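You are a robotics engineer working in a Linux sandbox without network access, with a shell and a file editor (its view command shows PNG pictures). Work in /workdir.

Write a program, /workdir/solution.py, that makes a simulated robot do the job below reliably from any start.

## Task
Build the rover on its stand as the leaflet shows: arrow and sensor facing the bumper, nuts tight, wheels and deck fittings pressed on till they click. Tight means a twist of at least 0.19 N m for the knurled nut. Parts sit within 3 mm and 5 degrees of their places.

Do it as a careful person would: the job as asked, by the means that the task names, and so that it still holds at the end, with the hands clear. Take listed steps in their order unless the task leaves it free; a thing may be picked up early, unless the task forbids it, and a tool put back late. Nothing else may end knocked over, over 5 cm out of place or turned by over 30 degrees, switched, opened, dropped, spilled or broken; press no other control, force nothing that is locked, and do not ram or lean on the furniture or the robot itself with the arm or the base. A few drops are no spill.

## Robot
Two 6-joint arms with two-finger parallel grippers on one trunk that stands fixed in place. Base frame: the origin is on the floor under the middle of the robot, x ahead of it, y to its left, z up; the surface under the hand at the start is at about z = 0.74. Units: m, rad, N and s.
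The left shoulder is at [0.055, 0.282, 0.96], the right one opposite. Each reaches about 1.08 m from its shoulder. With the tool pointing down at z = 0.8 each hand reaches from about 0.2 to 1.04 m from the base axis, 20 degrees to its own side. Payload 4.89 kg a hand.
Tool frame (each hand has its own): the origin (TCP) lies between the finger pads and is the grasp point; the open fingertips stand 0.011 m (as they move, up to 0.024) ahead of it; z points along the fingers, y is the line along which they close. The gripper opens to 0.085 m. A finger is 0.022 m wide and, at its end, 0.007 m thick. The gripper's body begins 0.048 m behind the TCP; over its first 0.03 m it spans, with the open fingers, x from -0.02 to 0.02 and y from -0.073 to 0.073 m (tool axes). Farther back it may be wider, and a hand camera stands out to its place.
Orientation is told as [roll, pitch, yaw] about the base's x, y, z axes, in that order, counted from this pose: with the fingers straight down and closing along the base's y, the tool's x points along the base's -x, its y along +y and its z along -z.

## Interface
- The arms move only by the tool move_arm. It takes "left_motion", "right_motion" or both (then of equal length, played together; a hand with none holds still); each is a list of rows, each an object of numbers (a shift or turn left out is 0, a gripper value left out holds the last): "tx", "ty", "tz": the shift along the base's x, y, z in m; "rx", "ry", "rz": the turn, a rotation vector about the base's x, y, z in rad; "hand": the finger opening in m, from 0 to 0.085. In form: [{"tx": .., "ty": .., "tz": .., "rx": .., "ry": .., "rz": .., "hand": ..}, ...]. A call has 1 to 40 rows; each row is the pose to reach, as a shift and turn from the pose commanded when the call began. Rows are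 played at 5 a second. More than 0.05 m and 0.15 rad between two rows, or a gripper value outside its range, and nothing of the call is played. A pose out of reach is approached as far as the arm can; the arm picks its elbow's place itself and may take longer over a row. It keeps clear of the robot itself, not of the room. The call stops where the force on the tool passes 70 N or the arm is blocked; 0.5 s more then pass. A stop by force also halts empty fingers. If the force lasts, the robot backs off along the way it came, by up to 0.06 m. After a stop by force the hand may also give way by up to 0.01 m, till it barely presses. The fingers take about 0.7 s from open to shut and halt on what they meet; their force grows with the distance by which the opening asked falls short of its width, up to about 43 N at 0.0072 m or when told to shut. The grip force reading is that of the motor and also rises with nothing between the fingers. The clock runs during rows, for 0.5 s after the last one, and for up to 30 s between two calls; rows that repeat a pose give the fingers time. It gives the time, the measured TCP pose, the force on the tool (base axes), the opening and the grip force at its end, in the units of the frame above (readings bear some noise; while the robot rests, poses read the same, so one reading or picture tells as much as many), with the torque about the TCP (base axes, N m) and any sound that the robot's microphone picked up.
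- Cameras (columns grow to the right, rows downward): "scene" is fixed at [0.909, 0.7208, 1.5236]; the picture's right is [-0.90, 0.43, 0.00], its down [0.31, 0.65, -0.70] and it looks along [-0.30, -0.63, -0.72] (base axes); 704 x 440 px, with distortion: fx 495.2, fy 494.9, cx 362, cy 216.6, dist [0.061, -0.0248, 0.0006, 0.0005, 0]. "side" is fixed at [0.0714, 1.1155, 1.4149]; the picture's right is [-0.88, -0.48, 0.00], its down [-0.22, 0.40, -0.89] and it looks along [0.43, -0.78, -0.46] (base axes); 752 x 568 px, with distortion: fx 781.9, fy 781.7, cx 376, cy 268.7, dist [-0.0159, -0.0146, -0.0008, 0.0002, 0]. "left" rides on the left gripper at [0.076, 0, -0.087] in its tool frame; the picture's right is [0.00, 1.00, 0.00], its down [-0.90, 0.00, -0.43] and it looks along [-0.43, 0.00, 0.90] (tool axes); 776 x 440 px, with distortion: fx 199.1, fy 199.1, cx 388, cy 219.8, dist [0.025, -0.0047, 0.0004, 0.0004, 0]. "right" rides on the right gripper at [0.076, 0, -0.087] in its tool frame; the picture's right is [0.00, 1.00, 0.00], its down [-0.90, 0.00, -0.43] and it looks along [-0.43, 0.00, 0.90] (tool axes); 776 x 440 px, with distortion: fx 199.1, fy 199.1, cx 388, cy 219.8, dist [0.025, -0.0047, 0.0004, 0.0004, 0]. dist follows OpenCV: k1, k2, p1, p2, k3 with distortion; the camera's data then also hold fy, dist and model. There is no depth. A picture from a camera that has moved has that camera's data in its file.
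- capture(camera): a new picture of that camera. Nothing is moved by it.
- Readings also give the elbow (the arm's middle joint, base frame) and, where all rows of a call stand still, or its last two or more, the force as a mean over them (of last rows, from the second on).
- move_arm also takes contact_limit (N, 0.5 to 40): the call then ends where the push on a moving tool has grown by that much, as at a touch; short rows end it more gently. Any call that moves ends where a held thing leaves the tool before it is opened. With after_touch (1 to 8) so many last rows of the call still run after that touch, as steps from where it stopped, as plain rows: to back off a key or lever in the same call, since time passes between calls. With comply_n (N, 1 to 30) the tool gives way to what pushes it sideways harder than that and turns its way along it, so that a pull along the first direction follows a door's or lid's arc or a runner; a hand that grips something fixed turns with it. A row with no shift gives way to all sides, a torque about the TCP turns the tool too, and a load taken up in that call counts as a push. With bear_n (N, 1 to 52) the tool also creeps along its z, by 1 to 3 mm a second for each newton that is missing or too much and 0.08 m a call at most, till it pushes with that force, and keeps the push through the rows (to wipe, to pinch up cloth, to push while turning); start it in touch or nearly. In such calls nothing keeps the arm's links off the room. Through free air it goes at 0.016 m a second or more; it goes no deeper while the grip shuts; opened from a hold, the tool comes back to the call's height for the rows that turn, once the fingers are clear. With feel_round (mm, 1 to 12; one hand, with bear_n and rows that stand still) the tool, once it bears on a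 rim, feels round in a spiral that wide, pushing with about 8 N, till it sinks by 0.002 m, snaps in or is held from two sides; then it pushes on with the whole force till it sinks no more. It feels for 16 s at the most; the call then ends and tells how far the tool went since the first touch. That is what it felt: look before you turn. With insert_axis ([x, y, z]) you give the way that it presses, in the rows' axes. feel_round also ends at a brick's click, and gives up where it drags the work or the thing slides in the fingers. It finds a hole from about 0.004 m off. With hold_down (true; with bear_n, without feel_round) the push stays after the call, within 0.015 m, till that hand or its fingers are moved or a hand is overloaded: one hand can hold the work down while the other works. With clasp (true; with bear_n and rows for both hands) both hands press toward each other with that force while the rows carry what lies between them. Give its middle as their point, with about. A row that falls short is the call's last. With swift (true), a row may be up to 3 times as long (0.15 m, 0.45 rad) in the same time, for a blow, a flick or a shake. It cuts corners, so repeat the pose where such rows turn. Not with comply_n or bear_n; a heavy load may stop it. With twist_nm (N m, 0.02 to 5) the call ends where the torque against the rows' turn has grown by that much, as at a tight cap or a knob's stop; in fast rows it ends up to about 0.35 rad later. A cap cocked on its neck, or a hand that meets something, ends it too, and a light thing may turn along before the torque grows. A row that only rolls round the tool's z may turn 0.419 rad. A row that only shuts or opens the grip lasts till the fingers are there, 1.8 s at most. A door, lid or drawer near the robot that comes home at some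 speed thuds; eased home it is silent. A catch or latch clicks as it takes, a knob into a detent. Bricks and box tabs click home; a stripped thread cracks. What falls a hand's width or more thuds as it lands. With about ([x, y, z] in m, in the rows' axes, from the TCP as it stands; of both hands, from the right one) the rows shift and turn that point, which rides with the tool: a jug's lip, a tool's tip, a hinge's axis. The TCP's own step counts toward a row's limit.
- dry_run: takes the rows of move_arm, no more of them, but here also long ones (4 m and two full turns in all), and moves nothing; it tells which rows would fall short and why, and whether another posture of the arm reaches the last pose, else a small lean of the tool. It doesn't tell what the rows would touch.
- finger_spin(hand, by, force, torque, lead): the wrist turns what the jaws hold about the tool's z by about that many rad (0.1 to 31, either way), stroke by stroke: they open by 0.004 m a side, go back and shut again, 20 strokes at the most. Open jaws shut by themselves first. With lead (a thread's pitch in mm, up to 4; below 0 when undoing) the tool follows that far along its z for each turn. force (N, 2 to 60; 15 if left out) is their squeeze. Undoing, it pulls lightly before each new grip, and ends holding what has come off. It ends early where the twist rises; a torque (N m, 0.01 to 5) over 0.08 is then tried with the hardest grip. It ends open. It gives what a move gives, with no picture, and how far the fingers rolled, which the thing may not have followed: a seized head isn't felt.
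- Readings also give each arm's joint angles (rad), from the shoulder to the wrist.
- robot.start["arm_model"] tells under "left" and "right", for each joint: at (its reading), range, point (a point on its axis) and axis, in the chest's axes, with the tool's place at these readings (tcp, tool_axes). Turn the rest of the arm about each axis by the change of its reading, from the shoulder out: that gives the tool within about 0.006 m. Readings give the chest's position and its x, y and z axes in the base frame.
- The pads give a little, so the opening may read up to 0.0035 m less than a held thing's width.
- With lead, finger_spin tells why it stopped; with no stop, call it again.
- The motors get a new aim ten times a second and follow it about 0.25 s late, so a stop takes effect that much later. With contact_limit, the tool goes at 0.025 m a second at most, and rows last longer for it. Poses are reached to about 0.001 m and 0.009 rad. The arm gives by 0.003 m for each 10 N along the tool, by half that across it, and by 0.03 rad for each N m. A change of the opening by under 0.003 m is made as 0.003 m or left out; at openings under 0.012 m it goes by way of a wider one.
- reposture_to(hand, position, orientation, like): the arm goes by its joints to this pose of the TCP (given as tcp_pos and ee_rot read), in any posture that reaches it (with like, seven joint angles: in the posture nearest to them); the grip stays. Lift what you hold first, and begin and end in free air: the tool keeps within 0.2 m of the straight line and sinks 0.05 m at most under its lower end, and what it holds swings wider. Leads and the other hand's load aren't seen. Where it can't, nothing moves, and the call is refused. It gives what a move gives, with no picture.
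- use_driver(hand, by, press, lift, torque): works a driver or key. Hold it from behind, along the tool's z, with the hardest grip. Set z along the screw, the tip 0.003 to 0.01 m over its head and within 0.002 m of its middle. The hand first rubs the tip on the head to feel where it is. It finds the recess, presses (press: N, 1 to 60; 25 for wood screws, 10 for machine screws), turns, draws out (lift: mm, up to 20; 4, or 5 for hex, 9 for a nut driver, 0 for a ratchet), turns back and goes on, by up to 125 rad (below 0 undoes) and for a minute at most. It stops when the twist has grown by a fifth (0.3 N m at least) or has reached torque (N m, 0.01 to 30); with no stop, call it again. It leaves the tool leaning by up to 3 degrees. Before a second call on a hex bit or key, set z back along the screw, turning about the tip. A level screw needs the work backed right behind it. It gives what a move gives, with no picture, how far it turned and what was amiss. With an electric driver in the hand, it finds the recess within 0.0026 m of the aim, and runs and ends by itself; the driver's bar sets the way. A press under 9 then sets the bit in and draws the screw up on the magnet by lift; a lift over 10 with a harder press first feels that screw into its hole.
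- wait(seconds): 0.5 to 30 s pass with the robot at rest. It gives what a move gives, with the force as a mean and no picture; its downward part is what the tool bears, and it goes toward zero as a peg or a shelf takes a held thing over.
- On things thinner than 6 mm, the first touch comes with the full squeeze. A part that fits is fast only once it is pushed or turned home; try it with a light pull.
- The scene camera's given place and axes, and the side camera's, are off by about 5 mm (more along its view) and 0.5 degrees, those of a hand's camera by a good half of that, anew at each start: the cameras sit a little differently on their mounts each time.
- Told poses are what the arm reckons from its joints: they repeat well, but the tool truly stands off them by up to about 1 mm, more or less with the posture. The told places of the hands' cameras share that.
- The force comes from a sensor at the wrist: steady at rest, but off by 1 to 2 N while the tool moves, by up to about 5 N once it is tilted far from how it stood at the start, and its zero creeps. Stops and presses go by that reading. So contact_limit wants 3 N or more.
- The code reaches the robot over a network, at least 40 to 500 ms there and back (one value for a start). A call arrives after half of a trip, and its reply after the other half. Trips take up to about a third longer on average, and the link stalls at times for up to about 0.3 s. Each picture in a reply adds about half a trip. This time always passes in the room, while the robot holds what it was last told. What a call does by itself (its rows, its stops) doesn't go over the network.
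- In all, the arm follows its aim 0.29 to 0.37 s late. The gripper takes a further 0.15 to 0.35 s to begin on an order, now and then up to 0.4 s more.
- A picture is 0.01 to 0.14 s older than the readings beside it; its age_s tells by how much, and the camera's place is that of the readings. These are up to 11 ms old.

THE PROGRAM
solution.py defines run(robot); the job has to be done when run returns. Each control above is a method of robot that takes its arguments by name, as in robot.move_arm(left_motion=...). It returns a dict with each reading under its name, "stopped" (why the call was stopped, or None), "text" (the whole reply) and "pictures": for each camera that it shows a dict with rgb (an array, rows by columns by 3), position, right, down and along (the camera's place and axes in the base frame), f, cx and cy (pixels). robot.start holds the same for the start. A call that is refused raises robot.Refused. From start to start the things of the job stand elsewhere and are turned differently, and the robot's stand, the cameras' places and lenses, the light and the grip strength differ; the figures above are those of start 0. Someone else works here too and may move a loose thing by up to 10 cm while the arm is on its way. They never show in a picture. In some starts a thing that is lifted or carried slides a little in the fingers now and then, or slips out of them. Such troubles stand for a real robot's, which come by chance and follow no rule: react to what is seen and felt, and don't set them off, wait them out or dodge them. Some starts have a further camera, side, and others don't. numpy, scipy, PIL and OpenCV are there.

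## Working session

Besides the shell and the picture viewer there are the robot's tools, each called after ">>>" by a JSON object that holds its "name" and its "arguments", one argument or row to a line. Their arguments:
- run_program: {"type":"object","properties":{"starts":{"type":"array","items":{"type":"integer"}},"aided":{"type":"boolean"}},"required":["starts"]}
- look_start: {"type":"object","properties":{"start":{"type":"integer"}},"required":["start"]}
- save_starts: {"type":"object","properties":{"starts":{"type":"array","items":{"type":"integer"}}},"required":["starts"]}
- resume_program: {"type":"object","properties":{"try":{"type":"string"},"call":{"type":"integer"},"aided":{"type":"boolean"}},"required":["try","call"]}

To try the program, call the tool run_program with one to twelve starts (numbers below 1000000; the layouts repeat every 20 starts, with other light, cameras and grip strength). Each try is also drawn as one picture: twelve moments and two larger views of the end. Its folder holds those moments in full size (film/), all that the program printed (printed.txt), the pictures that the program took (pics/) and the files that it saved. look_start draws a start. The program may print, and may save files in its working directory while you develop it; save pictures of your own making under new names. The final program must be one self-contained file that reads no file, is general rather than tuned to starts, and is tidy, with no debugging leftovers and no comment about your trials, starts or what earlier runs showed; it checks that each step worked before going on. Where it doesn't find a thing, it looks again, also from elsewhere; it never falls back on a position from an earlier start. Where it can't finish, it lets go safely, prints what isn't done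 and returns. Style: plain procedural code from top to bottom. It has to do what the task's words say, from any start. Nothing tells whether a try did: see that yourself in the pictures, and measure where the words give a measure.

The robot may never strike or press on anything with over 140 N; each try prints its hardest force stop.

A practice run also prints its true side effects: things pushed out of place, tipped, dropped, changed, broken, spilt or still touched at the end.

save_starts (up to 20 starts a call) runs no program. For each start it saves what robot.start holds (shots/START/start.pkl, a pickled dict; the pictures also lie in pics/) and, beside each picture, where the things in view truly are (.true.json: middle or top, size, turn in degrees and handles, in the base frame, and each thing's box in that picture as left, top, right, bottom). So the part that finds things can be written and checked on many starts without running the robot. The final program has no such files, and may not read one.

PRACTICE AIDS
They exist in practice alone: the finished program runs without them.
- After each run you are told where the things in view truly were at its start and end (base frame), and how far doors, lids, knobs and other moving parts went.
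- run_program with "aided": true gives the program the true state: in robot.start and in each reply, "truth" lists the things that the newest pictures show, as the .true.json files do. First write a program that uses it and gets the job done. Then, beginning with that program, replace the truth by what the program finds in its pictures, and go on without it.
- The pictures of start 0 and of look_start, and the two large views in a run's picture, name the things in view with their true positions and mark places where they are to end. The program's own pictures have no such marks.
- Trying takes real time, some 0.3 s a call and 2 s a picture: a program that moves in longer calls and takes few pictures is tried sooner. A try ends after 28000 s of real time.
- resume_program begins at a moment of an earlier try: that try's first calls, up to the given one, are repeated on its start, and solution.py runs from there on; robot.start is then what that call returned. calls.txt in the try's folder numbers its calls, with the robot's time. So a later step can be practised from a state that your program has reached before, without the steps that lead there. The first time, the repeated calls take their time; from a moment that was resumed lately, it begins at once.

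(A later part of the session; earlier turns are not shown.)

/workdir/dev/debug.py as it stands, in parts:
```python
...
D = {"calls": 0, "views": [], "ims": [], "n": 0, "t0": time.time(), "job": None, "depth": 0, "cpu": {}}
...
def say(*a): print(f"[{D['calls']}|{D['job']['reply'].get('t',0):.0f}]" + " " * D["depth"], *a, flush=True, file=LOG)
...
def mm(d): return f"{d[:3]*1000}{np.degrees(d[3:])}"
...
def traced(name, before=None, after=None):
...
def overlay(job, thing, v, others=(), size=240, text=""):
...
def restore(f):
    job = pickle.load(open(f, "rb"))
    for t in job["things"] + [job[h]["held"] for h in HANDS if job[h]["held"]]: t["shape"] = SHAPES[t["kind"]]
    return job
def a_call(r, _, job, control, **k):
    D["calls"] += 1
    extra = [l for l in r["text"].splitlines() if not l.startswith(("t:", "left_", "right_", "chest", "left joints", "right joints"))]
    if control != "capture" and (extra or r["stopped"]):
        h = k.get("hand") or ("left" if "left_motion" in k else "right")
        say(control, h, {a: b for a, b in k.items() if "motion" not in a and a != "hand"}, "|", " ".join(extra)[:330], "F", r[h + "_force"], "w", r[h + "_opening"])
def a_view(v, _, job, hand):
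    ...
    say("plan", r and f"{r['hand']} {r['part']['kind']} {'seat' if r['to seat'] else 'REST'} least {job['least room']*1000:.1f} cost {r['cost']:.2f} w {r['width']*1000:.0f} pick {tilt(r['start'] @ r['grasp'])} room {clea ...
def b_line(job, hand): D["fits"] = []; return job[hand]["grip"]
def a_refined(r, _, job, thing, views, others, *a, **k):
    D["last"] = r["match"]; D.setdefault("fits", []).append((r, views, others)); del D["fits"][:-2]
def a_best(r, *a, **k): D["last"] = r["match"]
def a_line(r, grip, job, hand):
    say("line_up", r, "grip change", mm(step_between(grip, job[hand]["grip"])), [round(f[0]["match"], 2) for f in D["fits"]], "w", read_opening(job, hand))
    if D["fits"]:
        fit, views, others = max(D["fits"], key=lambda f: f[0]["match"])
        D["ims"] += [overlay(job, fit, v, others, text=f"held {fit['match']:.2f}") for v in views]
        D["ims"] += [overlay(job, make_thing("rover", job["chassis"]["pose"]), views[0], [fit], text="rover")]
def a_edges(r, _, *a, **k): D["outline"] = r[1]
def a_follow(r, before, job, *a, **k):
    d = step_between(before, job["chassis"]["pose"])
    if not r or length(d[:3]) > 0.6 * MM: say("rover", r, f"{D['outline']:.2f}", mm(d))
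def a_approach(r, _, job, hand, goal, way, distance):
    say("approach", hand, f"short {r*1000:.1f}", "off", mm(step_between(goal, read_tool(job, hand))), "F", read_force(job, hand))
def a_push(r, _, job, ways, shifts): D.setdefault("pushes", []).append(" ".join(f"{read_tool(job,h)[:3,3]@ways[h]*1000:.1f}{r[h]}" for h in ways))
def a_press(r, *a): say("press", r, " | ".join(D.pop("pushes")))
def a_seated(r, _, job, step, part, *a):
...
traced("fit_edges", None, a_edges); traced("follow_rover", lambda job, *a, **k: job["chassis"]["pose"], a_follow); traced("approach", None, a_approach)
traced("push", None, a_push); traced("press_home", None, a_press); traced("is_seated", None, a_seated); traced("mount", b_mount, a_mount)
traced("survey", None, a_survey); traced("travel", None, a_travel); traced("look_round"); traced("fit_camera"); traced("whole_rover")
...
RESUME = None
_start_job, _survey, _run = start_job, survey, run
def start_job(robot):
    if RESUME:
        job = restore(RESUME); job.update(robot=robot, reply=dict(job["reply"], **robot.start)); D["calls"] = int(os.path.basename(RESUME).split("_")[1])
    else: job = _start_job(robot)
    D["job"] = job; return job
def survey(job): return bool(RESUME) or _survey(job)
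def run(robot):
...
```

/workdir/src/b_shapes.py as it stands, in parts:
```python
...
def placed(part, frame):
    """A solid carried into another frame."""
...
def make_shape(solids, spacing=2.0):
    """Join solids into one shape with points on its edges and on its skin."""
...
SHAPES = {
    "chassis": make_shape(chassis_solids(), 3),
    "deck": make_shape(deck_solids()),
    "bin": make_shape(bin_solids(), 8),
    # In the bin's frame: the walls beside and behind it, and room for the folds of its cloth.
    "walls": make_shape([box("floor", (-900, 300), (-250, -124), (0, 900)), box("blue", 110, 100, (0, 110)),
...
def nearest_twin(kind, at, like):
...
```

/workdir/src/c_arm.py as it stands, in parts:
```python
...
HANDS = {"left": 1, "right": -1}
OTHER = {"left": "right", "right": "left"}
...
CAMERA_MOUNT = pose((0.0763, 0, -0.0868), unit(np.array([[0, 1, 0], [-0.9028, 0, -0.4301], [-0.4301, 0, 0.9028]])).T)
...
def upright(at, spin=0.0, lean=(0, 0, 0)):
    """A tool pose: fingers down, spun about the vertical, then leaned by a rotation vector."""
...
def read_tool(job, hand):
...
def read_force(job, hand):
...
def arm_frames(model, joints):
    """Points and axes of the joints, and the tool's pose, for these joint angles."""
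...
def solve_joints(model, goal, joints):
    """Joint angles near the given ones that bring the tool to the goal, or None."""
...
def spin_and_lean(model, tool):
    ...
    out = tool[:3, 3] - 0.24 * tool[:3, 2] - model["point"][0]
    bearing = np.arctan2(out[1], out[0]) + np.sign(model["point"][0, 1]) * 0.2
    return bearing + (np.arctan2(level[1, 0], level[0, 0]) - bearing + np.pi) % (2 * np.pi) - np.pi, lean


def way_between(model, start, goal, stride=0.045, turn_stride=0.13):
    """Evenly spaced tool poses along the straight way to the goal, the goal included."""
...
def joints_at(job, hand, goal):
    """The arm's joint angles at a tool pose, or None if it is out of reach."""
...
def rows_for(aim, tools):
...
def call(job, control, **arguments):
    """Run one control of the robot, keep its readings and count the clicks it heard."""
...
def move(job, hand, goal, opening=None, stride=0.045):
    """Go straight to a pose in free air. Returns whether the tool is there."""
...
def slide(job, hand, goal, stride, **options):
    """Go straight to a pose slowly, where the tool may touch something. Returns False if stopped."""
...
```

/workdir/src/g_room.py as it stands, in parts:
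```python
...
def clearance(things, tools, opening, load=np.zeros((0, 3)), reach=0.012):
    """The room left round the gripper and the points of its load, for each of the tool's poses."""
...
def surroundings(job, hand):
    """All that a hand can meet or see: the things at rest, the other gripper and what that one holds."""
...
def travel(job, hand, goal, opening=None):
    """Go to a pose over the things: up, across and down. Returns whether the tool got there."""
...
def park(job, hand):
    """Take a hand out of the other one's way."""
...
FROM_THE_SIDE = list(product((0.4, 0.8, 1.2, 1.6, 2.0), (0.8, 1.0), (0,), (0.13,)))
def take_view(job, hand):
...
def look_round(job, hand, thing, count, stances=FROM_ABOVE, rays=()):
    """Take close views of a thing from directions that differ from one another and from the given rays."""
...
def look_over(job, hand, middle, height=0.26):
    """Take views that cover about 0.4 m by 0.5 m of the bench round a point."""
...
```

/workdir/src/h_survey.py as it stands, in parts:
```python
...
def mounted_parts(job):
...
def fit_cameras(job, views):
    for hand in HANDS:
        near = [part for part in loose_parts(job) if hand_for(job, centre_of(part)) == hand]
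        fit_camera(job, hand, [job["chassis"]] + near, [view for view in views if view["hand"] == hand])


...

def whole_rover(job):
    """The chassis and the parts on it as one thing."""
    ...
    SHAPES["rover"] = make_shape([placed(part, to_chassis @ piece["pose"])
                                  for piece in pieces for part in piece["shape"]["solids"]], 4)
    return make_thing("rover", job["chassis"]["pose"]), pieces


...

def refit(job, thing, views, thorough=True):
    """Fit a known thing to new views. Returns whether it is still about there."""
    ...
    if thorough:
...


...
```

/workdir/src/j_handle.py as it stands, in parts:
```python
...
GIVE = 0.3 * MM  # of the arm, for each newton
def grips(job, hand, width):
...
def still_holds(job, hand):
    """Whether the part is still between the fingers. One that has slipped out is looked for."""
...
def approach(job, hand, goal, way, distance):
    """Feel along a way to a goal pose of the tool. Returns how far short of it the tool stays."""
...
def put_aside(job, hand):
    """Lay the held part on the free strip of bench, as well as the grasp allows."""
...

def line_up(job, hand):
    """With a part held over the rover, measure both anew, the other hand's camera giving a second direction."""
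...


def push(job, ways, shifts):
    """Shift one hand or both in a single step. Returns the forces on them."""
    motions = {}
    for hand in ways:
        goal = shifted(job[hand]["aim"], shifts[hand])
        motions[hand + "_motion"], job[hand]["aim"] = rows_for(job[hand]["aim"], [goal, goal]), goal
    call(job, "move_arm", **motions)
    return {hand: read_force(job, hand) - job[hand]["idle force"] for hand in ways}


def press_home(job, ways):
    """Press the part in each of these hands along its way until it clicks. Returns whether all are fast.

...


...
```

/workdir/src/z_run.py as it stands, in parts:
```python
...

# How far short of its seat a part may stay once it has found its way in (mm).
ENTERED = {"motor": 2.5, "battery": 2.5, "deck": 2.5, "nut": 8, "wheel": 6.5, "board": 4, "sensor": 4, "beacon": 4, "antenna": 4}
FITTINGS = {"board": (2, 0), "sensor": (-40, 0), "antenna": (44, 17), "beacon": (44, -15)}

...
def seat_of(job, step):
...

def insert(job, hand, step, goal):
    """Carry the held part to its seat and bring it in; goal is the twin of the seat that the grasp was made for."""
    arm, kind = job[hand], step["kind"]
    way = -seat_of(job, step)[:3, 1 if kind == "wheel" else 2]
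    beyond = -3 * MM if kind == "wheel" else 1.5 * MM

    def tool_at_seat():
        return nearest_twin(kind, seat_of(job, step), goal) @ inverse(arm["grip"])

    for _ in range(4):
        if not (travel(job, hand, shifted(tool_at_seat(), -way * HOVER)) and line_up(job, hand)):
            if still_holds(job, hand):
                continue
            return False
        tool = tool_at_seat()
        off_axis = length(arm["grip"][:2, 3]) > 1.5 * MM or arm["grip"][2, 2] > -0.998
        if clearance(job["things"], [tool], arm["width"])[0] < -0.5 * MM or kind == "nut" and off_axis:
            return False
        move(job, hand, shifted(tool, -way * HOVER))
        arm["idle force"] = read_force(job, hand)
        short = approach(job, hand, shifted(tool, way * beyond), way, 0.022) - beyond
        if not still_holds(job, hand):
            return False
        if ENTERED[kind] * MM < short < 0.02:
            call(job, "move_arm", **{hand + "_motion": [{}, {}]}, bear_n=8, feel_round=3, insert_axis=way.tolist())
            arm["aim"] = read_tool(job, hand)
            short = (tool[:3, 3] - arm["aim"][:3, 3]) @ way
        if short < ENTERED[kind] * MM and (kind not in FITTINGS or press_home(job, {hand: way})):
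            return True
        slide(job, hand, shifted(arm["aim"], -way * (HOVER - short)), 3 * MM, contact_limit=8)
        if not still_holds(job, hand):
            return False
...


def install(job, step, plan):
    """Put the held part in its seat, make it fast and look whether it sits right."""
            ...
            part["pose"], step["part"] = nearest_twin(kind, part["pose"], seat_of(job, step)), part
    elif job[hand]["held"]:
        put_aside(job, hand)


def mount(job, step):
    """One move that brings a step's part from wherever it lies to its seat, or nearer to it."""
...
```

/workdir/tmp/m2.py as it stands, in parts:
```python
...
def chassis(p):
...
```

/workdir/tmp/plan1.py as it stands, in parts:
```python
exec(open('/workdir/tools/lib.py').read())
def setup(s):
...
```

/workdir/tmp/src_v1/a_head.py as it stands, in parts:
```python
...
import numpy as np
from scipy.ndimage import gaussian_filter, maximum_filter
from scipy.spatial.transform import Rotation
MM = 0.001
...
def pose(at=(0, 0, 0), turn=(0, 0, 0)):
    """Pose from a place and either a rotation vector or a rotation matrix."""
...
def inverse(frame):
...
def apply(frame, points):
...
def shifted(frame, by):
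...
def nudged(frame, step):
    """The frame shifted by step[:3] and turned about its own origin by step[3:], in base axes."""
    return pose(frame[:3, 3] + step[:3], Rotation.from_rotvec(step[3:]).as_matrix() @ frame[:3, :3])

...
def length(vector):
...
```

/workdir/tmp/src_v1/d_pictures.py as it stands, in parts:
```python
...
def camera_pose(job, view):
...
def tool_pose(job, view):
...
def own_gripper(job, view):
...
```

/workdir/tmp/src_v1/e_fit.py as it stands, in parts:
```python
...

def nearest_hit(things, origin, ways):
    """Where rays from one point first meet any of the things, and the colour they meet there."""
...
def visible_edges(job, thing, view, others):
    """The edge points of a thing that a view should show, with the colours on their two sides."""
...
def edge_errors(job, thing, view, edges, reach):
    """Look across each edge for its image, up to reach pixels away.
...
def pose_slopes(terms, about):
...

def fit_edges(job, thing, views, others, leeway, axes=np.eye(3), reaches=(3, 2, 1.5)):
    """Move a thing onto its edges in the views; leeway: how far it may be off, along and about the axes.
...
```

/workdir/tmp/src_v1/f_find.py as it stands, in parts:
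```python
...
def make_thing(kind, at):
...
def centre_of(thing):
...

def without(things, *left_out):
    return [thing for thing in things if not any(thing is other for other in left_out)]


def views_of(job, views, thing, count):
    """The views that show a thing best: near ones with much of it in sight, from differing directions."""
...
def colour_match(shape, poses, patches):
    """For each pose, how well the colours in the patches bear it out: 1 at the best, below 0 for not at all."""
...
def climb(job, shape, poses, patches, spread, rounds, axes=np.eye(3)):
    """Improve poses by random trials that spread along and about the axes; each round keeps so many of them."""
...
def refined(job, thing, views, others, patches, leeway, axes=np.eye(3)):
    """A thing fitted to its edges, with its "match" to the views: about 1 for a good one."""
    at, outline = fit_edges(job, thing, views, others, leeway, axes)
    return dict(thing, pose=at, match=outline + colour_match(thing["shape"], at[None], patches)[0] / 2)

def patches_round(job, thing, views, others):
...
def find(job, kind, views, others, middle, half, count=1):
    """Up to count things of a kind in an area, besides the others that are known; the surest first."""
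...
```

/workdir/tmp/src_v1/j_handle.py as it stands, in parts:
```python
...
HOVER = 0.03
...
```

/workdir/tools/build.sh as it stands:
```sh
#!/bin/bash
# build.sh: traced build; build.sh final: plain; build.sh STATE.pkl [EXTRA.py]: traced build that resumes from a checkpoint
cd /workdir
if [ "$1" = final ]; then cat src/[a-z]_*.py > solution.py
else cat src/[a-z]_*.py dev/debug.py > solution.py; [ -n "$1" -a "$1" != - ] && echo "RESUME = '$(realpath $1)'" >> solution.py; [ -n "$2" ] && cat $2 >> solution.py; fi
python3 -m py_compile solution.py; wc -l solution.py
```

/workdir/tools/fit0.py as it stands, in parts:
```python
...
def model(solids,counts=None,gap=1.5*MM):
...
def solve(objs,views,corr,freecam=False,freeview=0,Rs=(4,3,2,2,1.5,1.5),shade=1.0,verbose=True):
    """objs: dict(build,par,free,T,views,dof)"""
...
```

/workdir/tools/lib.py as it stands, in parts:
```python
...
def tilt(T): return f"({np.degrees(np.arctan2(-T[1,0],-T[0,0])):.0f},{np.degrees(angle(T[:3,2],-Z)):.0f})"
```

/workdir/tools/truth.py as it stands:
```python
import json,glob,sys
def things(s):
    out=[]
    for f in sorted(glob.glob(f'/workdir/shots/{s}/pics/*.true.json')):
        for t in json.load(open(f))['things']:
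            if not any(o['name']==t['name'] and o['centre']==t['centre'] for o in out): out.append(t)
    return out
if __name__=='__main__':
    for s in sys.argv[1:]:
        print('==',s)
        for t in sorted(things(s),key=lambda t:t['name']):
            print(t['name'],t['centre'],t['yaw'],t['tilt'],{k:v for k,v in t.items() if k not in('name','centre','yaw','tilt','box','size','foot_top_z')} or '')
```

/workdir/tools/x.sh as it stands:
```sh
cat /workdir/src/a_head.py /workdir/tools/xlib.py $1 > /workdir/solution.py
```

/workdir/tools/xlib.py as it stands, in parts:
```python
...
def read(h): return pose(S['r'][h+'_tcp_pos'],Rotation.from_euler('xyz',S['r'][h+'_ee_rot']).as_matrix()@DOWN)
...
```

View /workdir/runs/015_start6/sheet_0364_front_left_wheel.jpg

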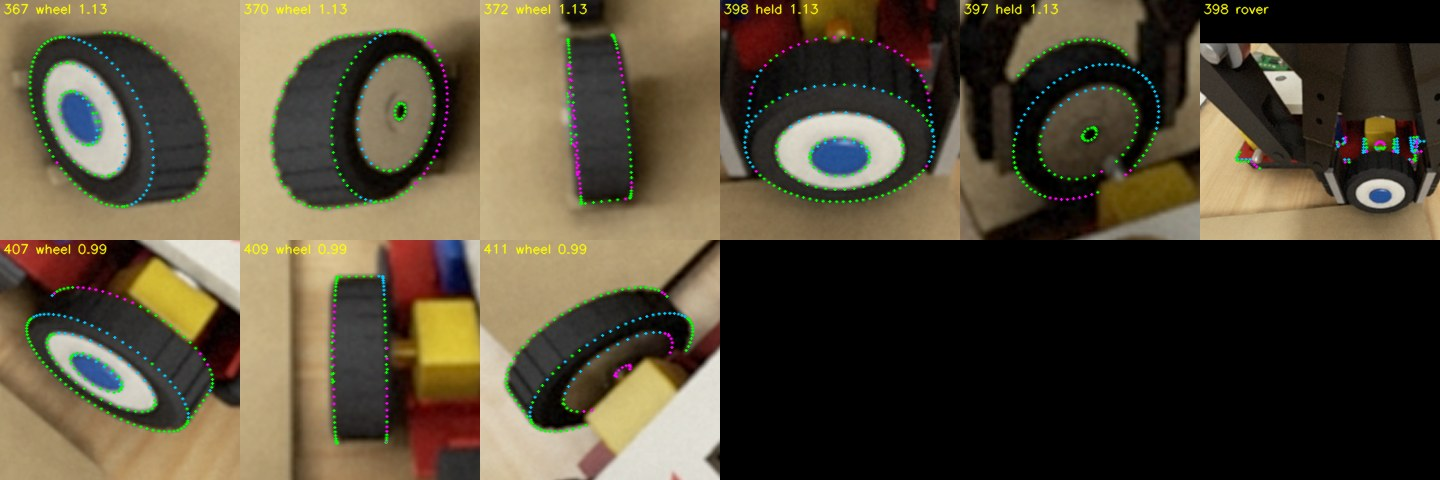

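```bash
cd /workdir; python3 - <<'EOF'
def sub(f, a, b, n=1):
    s=open(f).read(); assert s.count(a)>=1, (f,a); open(f,'w').write(s.replace(a,b) if n==0 else s.replace(a,b,n))
def cut(f, a, b, new):
    s=open(f).read(); i=s.index(a); j=s.index(b,i) if b else len(s); open(f,'w').write(s[:i]+new+s[j:])
sub('src/a_head.py','from scipy.ndimage','from scipy.linalg import block_diag\nfrom scipy.ndimage')
sub('src/a_head.py','Rotation.from_rotvec(step[3:]).as_matrix() @ frame[:3, :3])','(Rotation.from_rotvec(step[3:]) * Rotation.from_matrix(frame[:3, :3])).as_matrix())')
cut('src/e_fit.py','def fit_edges',None,'''def firmness(leeway, axes=np.eye(3)):
    """How firmly a pose is known, from how far it may be off along and about three axes."""
    scale = np.kron(np.eye(2), axes.T) / np.array(leeway)[:, None]
    return scale.T @ scale


def fit_edges(job, things, firm, views, others, reaches=(3, 2, 1.5), hand=None):
    """Move things onto their edges in the views, and with them the camera of a hand if one is named.

    firm gives the firmness of each thing and then of the camera. Returns the share of each outline that was found.
    """
    prior = block_diag(*firm)
    moved = np.zeros(len(prior))
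    for reach in reaches:
        seen = [(number, view, visible_edges(job, thing, view, without(things, thing) + others))
                for number, thing in enumerate(things) for view in views]
        for _ in range(2):
            matrix, vector, found, expected = prior.copy(), -prior @ moved, np.zeros(len(things)), np.full(len(things), 3.0)
            for number, view, edges in seen:
                if len(edges["chosen"]):
                    terms, camera = edge_errors(job, things[number], view, edges, reach), camera_pose(job, view)
                    slopes = np.zeros((len(terms["errors"]), len(prior)))
                    slopes[:, 6 * number:6 * number + 6] = pose_slopes(terms, things[number]["pose"][:3, 3])
                    if view["hand"] == hand:
                        slopes[:, -6:] = -pose_slopes(terms, camera[:3, 3]) @ np.kron(np.eye(2), camera[:3, :3])
                    matrix += slopes.T @ (slopes * terms["weights"][:, None])
                    vector += slopes.T @ (terms["errors"] * terms["weights"])
                    found[number] += terms["found"] @ terms["expected"]
                    expected[number] += terms["expected"].sum()
            steps = np.linalg.solve(matrix, vector).reshape(-1, 6)
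            moved += steps.ravel()
            for thing, step in zip(things, steps):
                thing["pose"] = nudged(thing["pose"], step)
            if hand:
                job[hand]["mount"] = job[hand]["mount"] @ pose(steps[-1, :3], steps[-1, 3:])
    return found / expected


def fit_camera(job, hand, things, views):
    """Find how a hand's camera really sits, from its views of things at rest out of many directions."""
    firm = [firmness([0.01] * 3 + [0.1] * 3)] * (len(things) + 1)
    fit_edges(job, things, firm, [view for view in views if view["hand"] == hand], [], (6, 5, 3, 2, 1.5), hand)


''')
sub('src/f_find.py','''    at, outline = fit_edges(job, thing, views, others, leeway, axes)
    return dict(thing, pose=at, match=outline + colour_match(thing["shape"], at[None], patches)[0] / 2)''','''    fit = dict(thing)
    outline, = fit_edges(job, [fit], [firmness(leeway, axes)], views, others)
    return dict(fit, match=outline + colour_match(fit["shape"], fit["pose"][None], patches)[0] / 2)''')
cut('src/f_find.py','def without','def views_of','')
sub('src/e_fit.py','def nearest_hit','''def without(things, *left_out):
    return [thing for thing in things if not any(thing is other for other in left_out)]


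def nearest_hit''')
sub('src/h_survey.py','[job["chassis"]] + near, [view for view in views if view["hand"] == hand])','[job["chassis"]] + near, views)')
cut('src/h_survey.py','def whole_rover','def refit','''def whole_rover(job, *left_out):
    """The chassis and the parts on it as one thing, and a list of them."""
    pieces, to_chassis = [job["chassis"]] + mounted_parts(job), inverse(job["chassis"]["pose"])
    SHAPES["rover"] = make_shape([placed(part, to_chassis @ piece["pose"])
                                  for piece in without(pieces, *left_out) for part in piece["shape"]["solids"]], 4)
    return make_thing("rover", job["chassis"]["pose"]), pieces


def carry_along(job, rover, pieces):
    motion = rover["pose"] @ inverse(job["chassis"]["pose"])
    for piece in pieces:
        piece["pose"] = nudged(motion @ piece["pose"], np.zeros(6))


def follow_rover(job, views, extras=(), helper=None):
    """Bring the rover's pose up to date, as its stand may slide. Returns whether the views bear it out.

    Views from both hands agree only to about a millimetre; so the camera of a helper is moved to suit.
    """
    rover, pieces = whole_rover(job)
    firm = [firmness((3 * MM, 3 * MM, MM, 0.002, 0.002, 0.03))] + [firmness([MM] * 3 + [0.001] * 3)] * bool(helper)
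    outline, = fit_edges(job, [rover], firm, views, without(job["things"], *pieces) + list(extras), (5, 3, 1.5), helper)
    if outline > 0.35:
        carry_along(job, rover, pieces)
    return outline > 0.35


def find_rover(job, hand):
    """Look for the rover where its stand has moved too far to follow."""
    views = look_over(job, hand, centre_of(job["chassis"]))
    rover, pieces = whole_rover(job)
    others = without(surroundings(job, hand), *pieces)
    for rover in find(job, "rover", views, others, centre_of(rover), (0.2, 0.2)):
        carry_along(job, rover, pieces)
    park(job, hand)


''')
sub('src/h_survey.py','def whole_rover(job, *left_out):','def whole_rover(job):')
sub('src/h_survey.py','for piece in without(pieces, *left_out) for part','for piece in pieces for part')
cut('src/j_handle.py','def line_up','def push','''def line_up(job, hand, carrier):
    """With a part held by the rover, measure both anew, the other hand's camera giving a second direction.

    carrier is the part that is to take the held one, if that is not the chassis.
    """
    arm, helper = job[hand], OTHER[hand]
    held, tool = arm["held"], arm["aim"]
    held["pose"] = tool @ arm["grip"]
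    views = look_round(job, helper, held, 1, FROM_THE_SIDE, [centre_of(held) - apply(tool, CAMERA_MOUNT[:3, 3])])
    views = [take_view(job, hand)] + views
    park(job, helper)
    tool, grippers = tool_pose(job, views[0]), [own_gripper(job, view) for view in views]
    held["pose"], for_now = tool @ arm["grip"], {**job, helper: dict(job[helper])}
    if not follow_rover(for_now, views, grippers + [held], helper):
        find_rover(job, helper)
        return False
    if carrier:
        fit_edges(for_now, [carrier], [firmness([0.5 * MM] * 3 + [0.01] * 3)], views,
                  without(job["things"], carrier) + grippers + [held], (2, 1.5))
    others, axes = job["things"] + grippers, tool[:3, :3]
    patches = patches_round(for_now, held, views, others)
    slid = climb(job, held["shape"], held["pose"][None], patches, np.array([3 * MM, 0, 4 * MM, 0, 0.15, 0]), (1,) * 8, axes)
    fits = [refined(for_now, dict(held, pose=at), views, others, patches, (2 * MM, 0.4 * MM, 2 * MM, 0.01, 0.06, 0.01), axes)
            for at in (held["pose"], slid[0])]
    fit = fits[1] if fits[1]["match"] > fits[0]["match"] + 0.05 else fits[0]
    arm["grip"] = inverse(tool) @ fit["pose"]
    return fit["match"] > 0.3


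''')
sub('src/j_handle.py','def press_home','''def ease_in(job, hand, goal, way, force):
    """Push on toward a goal pose with up to so much force, giving way sideways. Returns how far short the tool stays."""
    felt, shorts = push(job, [hand], {hand: np.zeros(3)})[hand], []
    while True:
        shorts.append((goal[:3, 3] - read_tool(job, hand)[:3, 3]) @ way)
        if shorts[-1] < 0.7 * MM or len(shorts) > 5 and shorts[-5] - shorts[-1] < 0.8 * MM:
            break
        load = -felt @ way
        ahead = np.clip((force - load) * GIVE * 0.6, -MM, MM)
        felt = push(job, [hand], {hand: way * ahead + (felt + way * load) * GIVE * 0.6})[hand]
    push(job, [hand], {hand: felt * GIVE * 0.6})
    return shorts[-1]


def press_home''')
sub('src/j_handle.py','''def push(job, ways, shifts):
    """Shift one hand or both in a single step. Returns the forces on them."""
    motions = {}
    for hand in ways:
        goal = shifted(job[hand]["aim"], shifts[hand])''','''def push(job, shifts):
    """Shift one hand or both in a single step. Returns the forces on them."""
    motions = {}
    for hand, shift in shifts.items():
        goal = shifted(job[hand]["aim"], shift)''')
sub('src/j_handle.py','job[hand]["idle force"] for hand in ways}','job[hand]["idle force"] for hand in shifts}')
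sub('src/j_handle.py','push(job, [hand], ','push(job, ',0); sub('src/j_handle.py','push(job, ways, ','push(job, ',0)
cut('src/z_run.py','# How far short','FITTINGS','''# For each kind of part (mm): how far short of its seat it is left by the hand that brings it, and how far short it
# may stay once it has found its way in.
INSERTIONS = {"motor": (0, 3), "battery": (0, 2.5), "deck": (0, 3), "nut": (7, 8), "wheel": (3, 6),
              "board": (3, 4), "sensor": (3, 4), "antenna": (3, 4), "beacon": (3, 4)}
''')
cut('src/z_run.py','def insert','def install','''def insert(job, hand, step, goal):
    """Carry the held part to its seat and bring it in; goal is the twin of the seat that the grasp was made for."""
    arm, kind = job[hand], step["kind"]
    left_short, entered = np.array(INSERTIONS[kind]) * MM
    for attempt in range(4):
        if not still_holds(job, hand):
            break
        tool, way = seat_stance(job, hand, step, goal)
        if not (travel(job, hand, shifted(tool, -way * HOVER)) and line_up(job, hand, step["carrier"] and step["carrier"]["part"])):
            continue
        tool, way = seat_stance(job, hand, step, goal)
        off_axis = length(arm["grip"][:2, 3]) > 1.5 * MM or arm["grip"][2, 2] > -0.998
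        if clearance(job["things"], [tool], arm["width"])[0] < -MM or kind == "nut" and off_axis:
            break
        move(job, hand, shifted(tool, -way * HOVER))
        arm["idle force"] = read_force(job, hand)
        beyond = -left_short if kind == "wheel" else 1.5 * MM
        short = approach(job, hand, shifted(tool, way * beyond), way, 0.022) - beyond
        if left_short + 1.5 * MM < short < 0.02:
            short = ease_in(job, hand, shifted(tool, -way * left_short), way, 5 if kind == "wheel" else 8) + left_short
        if entered < short < 0.02 and attempt and kind != "wheel" and grips(job, hand, arm["width"]):
            call(job, "move_arm", **{hand + "_motion": [{}, {}]}, bear_n=8, feel_round=3, insert_axis=way.tolist())
            arm["aim"] = read_tool(job, hand)
            short = (tool[:3, 3] - arm["aim"][:3, 3]) @ way
        if short < entered and grips(job, hand, arm["width"]) and (kind not in FITTINGS or press_home(job, {hand: way})):
            return True
        slide(job, hand, shifted(arm["aim"], -way * (HOVER - short)), 3 * MM, contact_limit=8)
    return False


''')
sub('src/z_run.py','def insert','''def seat_stance(job, hand, step, goal):
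    """The tool's pose with the held part in its seat, and the way in which the part goes in."""
    seat = nearest_twin(step["kind"], seat_of(job, step), goal)
    return seat @ inverse(job[hand]["grip"]), -seat_of(job, step)[:3, 1 if step["kind"] == "wheel" else 2]


def insert''')
sub('src/z_run.py','''    elif job[hand]["held"]:
        put_aside(job, hand)


def mount''','''    elif still_holds(job, hand):
        put_aside(job, hand)


def mount''')
s=open('dev/debug.py').read()
s=s.replace('def b_line(job, hand):','def b_line(job, hand, *a):').replace('def a_line(r, grip, job, hand):','def a_line(r, grip, job, hand, *a):')
s=s.replace('D["last"] = r["match"]; D.setdefault("fits", []).append((r, views, others))','D["last"] = r["match"]; D["jobnow"] = job; D.setdefault("fits", []).append((r, views, others))')
s=s.replace('''        D["ims"] += [overlay(job, fit, v, others,''','''        job = D["jobnow"]
        D["ims"] += [overlay(job, fit, v, others,''')
s=s.replace('''[overlay(job, make_thing("rover", job["chassis"]["pose"]), views[0], [fit], text="rover")]''','''[overlay(job, make_thing("rover", job["chassis"]["pose"]), views[-1], [fit] + others[-2:], text="rover")]''')
s=s.replace('D["outline"] = r[1]','D["outline"] = r[0]')
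s=s.replace('''if not r or length(d[:3]) > 0.6 * MM: say("rover", r, f"{D['outline']:.2f}", mm(d))''','''if not r or length(d[:3]) > 0.8 * MM or len(a) > 2: say("rover", r, f"{D['outline']:.2f}", mm(d), "helper" if len(a) > 2 else "", (job[a[2]]["mount"] - D["job"][a[2]]["mount"])[:3, 3] * 1000 if len(a) > 2 else "")''')
s=s.replace('''def a_push(r, _, job, ways, shifts): D.setdefault("pushes", []).append(" ".join(f"{read_tool(job,h)[:3,3]@ways[h]*1000:.1f}{r[h]}" for h in ways))
def a_press(r, *a): say("press", r, " | ".join(D.pop("pushes")))''','''def b_press(job, *a): D["pushes"] = []; D["from"] = {h: read_tool(job, h)[:3, 3] for h in HANDS}
def a_push(r, _, job, shifts): D["pushes"].append(" ".join(f"{(read_tool(job,h)[:3,3]-D['from'][h])*1000}{r[h]}" for h in shifts))
def a_press(r, *a): say("press/ease", r, *("\\n          " + p for p in D["pushes"]))''')
s=s.replace('traced("press_home", None, a_press)','traced("press_home", b_press, a_press); traced("ease_in", b_press, a_press)')
s=s.replace('''" ".join(extra)[:330]''','''" ".join(extra).replace("the force on the tool changed by as much as was asked; the commanded pose now lies on the row's line, as far along as the tool got", "contact")[:330]''')
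s=s.replace('[round(f[0]["match"], 2) for f in D["fits"]]','[round(float(f[0]["match"]), 2) for f in D["fits"]]')
s=s.replace('''t["shape"] = SHAPES[t["kind"]]''','''t["shape"] = SHAPES[t["kind"]]; t["pose"] = nudged(t["pose"], np.zeros(6))''')
open('dev/debug.py','w').write(s)
EOF
cat > dev/probe_reach.py <<'EOF'
def run(robot):
    job = start_job(robot); rng = np.random.default_rng(1); out = []
    job["things"] = []
    move(job, "left", upright((0.45, 0.47, 1.0)))
    move(job, "right", upright((0.55, -0.15, 0.95)))
    for n in range(420):
        at = np.array([rng.uniform(0.38, 0.62) if n % 3 else rng.uniform(0.6, 0.95), rng.uniform(-0.42, 0.15), rng.uniform(0.76, 0.98)])
        az, lean = rng.uniform(0, 6.283), rng.uniform(0, 1.1) ** 0.6
        T = upright(at, rng.uniform(-3.14, 3.14), lean * np.array([np.cos(az), np.sin(az), 0]))
        tools = way_between(job["right"]["model"], job["right"]["aim"], T, 0.1, 0.4)
        try: text = robot.dry_run(right_motion=rows_for(job["right"]["aim"], tools))["text"]
        except robot.Refused as e: text = "REFUSED " + str(e)
        j = joints_at(job, "right", T)
        out.append((T, text, j, None if j is None else arm_frames(job["right"]["model"], j)[0], len(tools)))
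    pickle.dump(out, open("probe.pkl", "wb"))
EOF
tools/build.sh - dev/probe_reach.py
```

```text
1848 solution.py
```

>>> {"name": "run_program", "arguments": {
  "starts": [6],
  "aided": true
}}

```text
start 6: the program ran to its end; ended at 30 s after 422 calls; force stops 0; side effects: none; picture: runs/016_start6/film.png
truly, at the start (base frame, m): gear motor middle [0.6, 0.29, 0.762], turned -85.0 degrees; gear motor middle [0.685, 0.299, 0.762], turned -85.0 degrees; gear motor middle [0.62, -0.041, 0.762], turned -90.0 degrees; gear motor middle [0.705, -0.041, 0.762], turned -90.0 degrees; battery pack middle [0.572, 0.49, 0.761], turned 117.0 degrees; top deck middle [0.754, 0.355, 0.762], turned 6.0 degrees; rover wheel middle [0.589, 0.388, 0.777], turned -174.0 degrees; rover wheel middle [0.674, 0.397, 0.777], turned -174.0 degrees; rover wheel middle [0.619, -0.14, 0.777], turned 0.0 degrees; rover wheel middle [0.706, -0.14, 0.777], turned 180.0 degrees; knurled nut middle [0.698, -0.193, 0.756], turned 118.0 degrees; knurled nut middle [0.621, -0.294, 0.751], turned 48.0 degrees; controller board middle [0.756, 0.001, 0.763], turned 175.0 degrees; range sensor middle [0.786, -0.123, 0.787], turned -90.0 degrees; stub antenna middle [0.788, -0.19, 0.794], turned -90.0 degrees; signal beacon middle [0.861, -0.286, 0.749], turned -17.0 degrees
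truly, at the end (base frame, m): gear motor middle [0.6, 0.29, 0.762], turned -85.0 degrees; gear motor middle [0.685, 0.299, 0.762], turned -85.0 degrees; gear motor middle [0.62, -0.041, 0.762], turned -90.0 degrees; gear motor middle [0.705, -0.041, 0.762], turned -90.0 degrees; battery pack middle [0.572, 0.49, 0.761], turned 117.0 degrees; top deck middle [0.754, 0.355, 0.762], turned 6.0 degrees; rover wheel middle [0.589, 0.388, 0.777], turned -174.0 degrees; rover wheel middle [0.674, 0.397, 0.777], turned -174.0 degrees; rover wheel middle [0.619, -0.14, 0.777], turned 0.0 degrees; rover wheel middle [0.706, -0.14, 0.777], turned 180.0 degrees; knurled nut middle [0.698, -0.193, 0.756], turned 118.0 degrees; knurled nut middle [0.621, -0.294, 0.751], turned 48.0 degrees; controller board middle [0.756, 0.001, 0.763], turned 175.0 degrees; range sensor middle [0.786, -0.123, 0.787], turned -90.0 degrees; stub antenna middle [0.788, -0.19, 0.794], turned -90.0 degrees; signal beacon middle [0.861, -0.286, 0.749], turned -17.0 degrees
```

```bash
cd /workdir; export OMP_NUM_THREADS=1 OPENBLAS_NUM_THREADS=1; cat > tmp/pr.py <<'EOF'
exec(open('/workdir/tools/lib.py').read())
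import re,collections
R=pickle.load(open('runs/016_start6/probe.pkl','rb'))
print(R[0][1]); c=collections.Counter()
bad=[]
for T,text,j,P,n in R:
    ok='short' not in text and 'REFUSED' not in text
    why=re.sub(r'[\d.]+','#',' '.join(re.findall(r'row \d+: ([^;]*)',text)[-1:]))
    c[(j is not None,ok,why)]+=1
    if j is not None and not ok: bad.append((T,text,j,P,n))
for k,v in c.items(): print(k,v)
for T,text,j,P,n in bad[:40]: print(T[:3,3]*1000,tilt(T),j[[0,1,3,4,5,6]],P[5]*1000,n,re.findall(r'row \d+: [^)]*',text)[-1][:90])
EOF
python3 tmp/pr.py
```

```text
every row is in reach
(True, True, '') 348
(False, False, "the arm would meet the robot's body") 2
(False, False, 'joint # at its end (# is at the shoulder)') 47
(True, False, 'joint # at its end (# is at the shoulder)') 12
(False, True, '') 11
[933.95  34.03 907.75] (171,58) [ 0.28  1.1   1.01  3.11  1.3  -2.86] [711.1  -96.72 950.55] 11 row 11: joint 3 at its end (1 is at the shoulder
[ 421.85 -143.43  842.79] (-160,40) [ 0.7   0.35  2.26  2.67  2.27 -2.7 ] [ 236.71  -96.55 1022.28] 11 row 11: joint 6 at its end (1 is at the shoulder
[550.79  77.06 819.79] (-147,58) [ 0.89  0.87  1.6   2.7   2.57 -2.66] [312.98 105.7  925.71] 12 row 12: joint 6 at its end (1 is at the shoulder
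[415.25 134.87 818.4 ] (172,57) [ 0.75  0.82  2.14  3.95  1.45 -2.48] [247.82 -60.84 865.93] 11 row 11: joint 6 at its end (1 is at the shoulder
[428.13 -50.66 818.42] (-170,33) [ 0.35  0.49  1.84  1.87  1.2  -2.98] [ 468.27 -128.28 1065.31] 10 row 10: joint 6 at its end (1 is at the shoulder
[ 604.98 -409.3   950.45] (168,42) [-0.54  0.21  1.95  1.9   0.88  2.71] [ 484.07 -517.36 1156.22] 11 row 11: joint 6 at its end (1 is at the shoulder
[525.74  81.22 873.57] (-146,50) [ 0.89  0.76  1.4   1.95  2.42 -2.68] [ 344.32  145.14 1051.66] 12 row 11: joint 6 at its end (1 is at the shoulder
[ 800.3  -160.48  761.97] (-178,18) [ 0.26  0.98  1.12  2.06  1.87 -2.91] [ 694.91 -113.69  997.11] 9 row 9: joint 6 at its end (1 is at the shoulder
[436.79  41.71 783.98] (-178,41) [ 0.84  0.83  1.36  1.6   2.02 -2.23] [ 383.51  139.91 1021.16] 10 row 10: joint 6 at its end (1 is at the shoulder
[609.31 -58.23 871.57] (177,58) [ 0.6   1.01  0.85  1.02  2.21 -2.3 ] [ 591.94  104.82 1076.1 ] 11 row 11: joint 6 at its end (1 is at the shoulder
[492.83 112.86 971.44] (-159,17) [ 0.59  0.45  1.5   1.98  1.28 -2.92] [ 442.61   -5.   1199.86] 10 row 9: joint 6 at its end (1 is at the shoulder
[ 607.23 -157.86  910.37] (-177,20) [ 0.26  0.31  1.99  2.64  1.65 -2.95] [ 432.73 -183.19 1104.02] 9 row 9: joint 6 at its end (1 is at the shoulder
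```

```bash
cd /workdir; export OMP_NUM_THREADS=1 OPENBLAS_NUM_THREADS=1; python3 - <<'EOF'
def sub(f, a, b, n=1):
    s=open(f).read(); assert s.count(a)>=1, (f,a); open(f,'w').write(s.replace(a,b) if n==0 else s.replace(a,b,n))
sub('src/c_arm.py','''    bearing = np.arctan2(out[1], out[0]) + np.sign(model["point"][0, 1]) * 0.2
    return bearing + (np.arctan2(level[1, 0], level[0, 0]) - bearing + np.pi) % (2 * np.pi) - np.pi, lean''','''    bearing = np.arctan2(out[1], out[0]) + np.sign(model["point"][0, 1]) * 0.135 / length(out[:2])
    unrolled = np.cross((-np.sin(bearing), np.cos(bearing), 0), tool[:3, 2]) @ tool[:3, :3]
    guess = bearing + np.arctan2(unrolled[1], unrolled[0])
    return guess + (np.arctan2(level[1, 0], level[0, 0]) - guess + np.pi) % (2 * np.pi) - np.pi, lean''')
sub('dev/debug.py','''    if RESUME:
        job = restore''','''    D["resumed"] = RESUME and robot.start.get("t", 1) > 0
    if D["resumed"]:
        job = restore''')
sub('dev/debug.py','return bool(RESUME) or _survey(job)','return D["resumed"] or _survey(job)')
EOF
cat > tmp/pr2.py <<'EOF'
exec(open('/workdir/tmp/plan1.py').read().split("if __name__")[0])
R=pickle.load(open('runs/016_start6/probe.pkl','rb')); job=setup(12); m=job['right']['model']; d=[]; n=0
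for T,text,j,P,_ in R:
    j=joints_at(job,'right',T); f=m['at']
    for t in way_between(m,arm_frames(m,f)[2],T,0.1,0.2): f=solve_joints(m,t,f) if f is not None else None
    if (j is None)!=(f is None) or (j is not None and np.abs(j-f).max()>0.01): print(T[:3,3],tilt(T),j,f)
    n+=j is not None
print(n)
EOF
python3 tmp/pr2.py; tools/build.sh runs/015_start6/state_0364_front_left_wheel.pkl
```

```text
362
1837 solution.py
```

>>> {"name": "resume_program", "arguments": {
  "try": "015_start6",
  "call": 364,
  "aided": true
}}

```text
start 6: the program ran to its end; ended at 1934 s after 546 calls; force stops 0; side effects: none; picture: runs/017_start6/film.png
truly, at the start (base frame, m): gear motor middle [0.6, 0.29, 0.762], turned -85.0 degrees; gear motor middle [0.685, 0.299, 0.762], turned -85.0 degrees; gear motor middle [0.62, -0.041, 0.762], turned -90.0 degrees; gear motor middle [0.705, -0.041, 0.762], turned -90.0 degrees; battery pack middle [0.572, 0.49, 0.761], turned 117.0 degrees; top deck middle [0.754, 0.355, 0.762], turned 6.0 degrees; rover wheel middle [0.589, 0.388, 0.777], turned -174.0 degrees; rover wheel middle [0.674, 0.397, 0.777], turned -174.0 degrees; rover wheel middle [0.619, -0.14, 0.777], turned 0.0 degrees; rover wheel middle [0.706, -0.14, 0.777], turned 180.0 degrees; knurled nut middle [0.698, -0.193, 0.756], turned 118.0 degrees; knurled nut middle [0.621, -0.294, 0.751], turned 48.0 degrees; controller board middle [0.756, 0.001, 0.763], turned 175.0 degrees; range sensor middle [0.786, -0.123, 0.787], turned -90.0 degrees; stub antenna middle [0.788, -0.19, 0.794], turned -90.0 degrees; signal beacon middle [0.861, -0.286, 0.749], turned -17.0 degrees
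truly, at the end (base frame, m): gear motor middle [0.596, 0.178, 0.779], turned 96.0 degrees; gear motor middle [0.703, 0.178, 0.779], turned 96.0 degrees; gear motor middle [0.596, 0.102, 0.779], turned 84.0 degrees; gear motor middle [0.702, 0.103, 0.779], turned 84.0 degrees; battery pack middle [0.649, 0.14, 0.778], turned 90.0 degrees; top deck middle [0.649, 0.14, 0.796], turned -90.0 degrees; rover wheel middle [0.596, 0.21, 0.779], turned -180.0 degrees; rover wheel middle [0.702, 0.21, 0.779], turned 179.0 degrees; rover wheel middle [0.597, 0.07, 0.779], turned 2.0 degrees; rover wheel middle [0.703, 0.071, 0.779], turned -179.0 degrees; knurled nut middle [0.571, 0.14, 0.808], turned -1.0 degrees; knurled nut middle [0.727, 0.141, 0.808], turned -92.0 degrees; controller board middle [0.651, 0.141, 0.806], turned -90.0 degrees; range sensor middle [0.606, 0.14, 0.83], turned -90.0 degrees; stub antenna middle [0.693, 0.157, 0.837], turned -94.0 degrees; signal beacon middle [0.693, 0.125, 0.811], turned 155.0 degrees
The rover is built.
```

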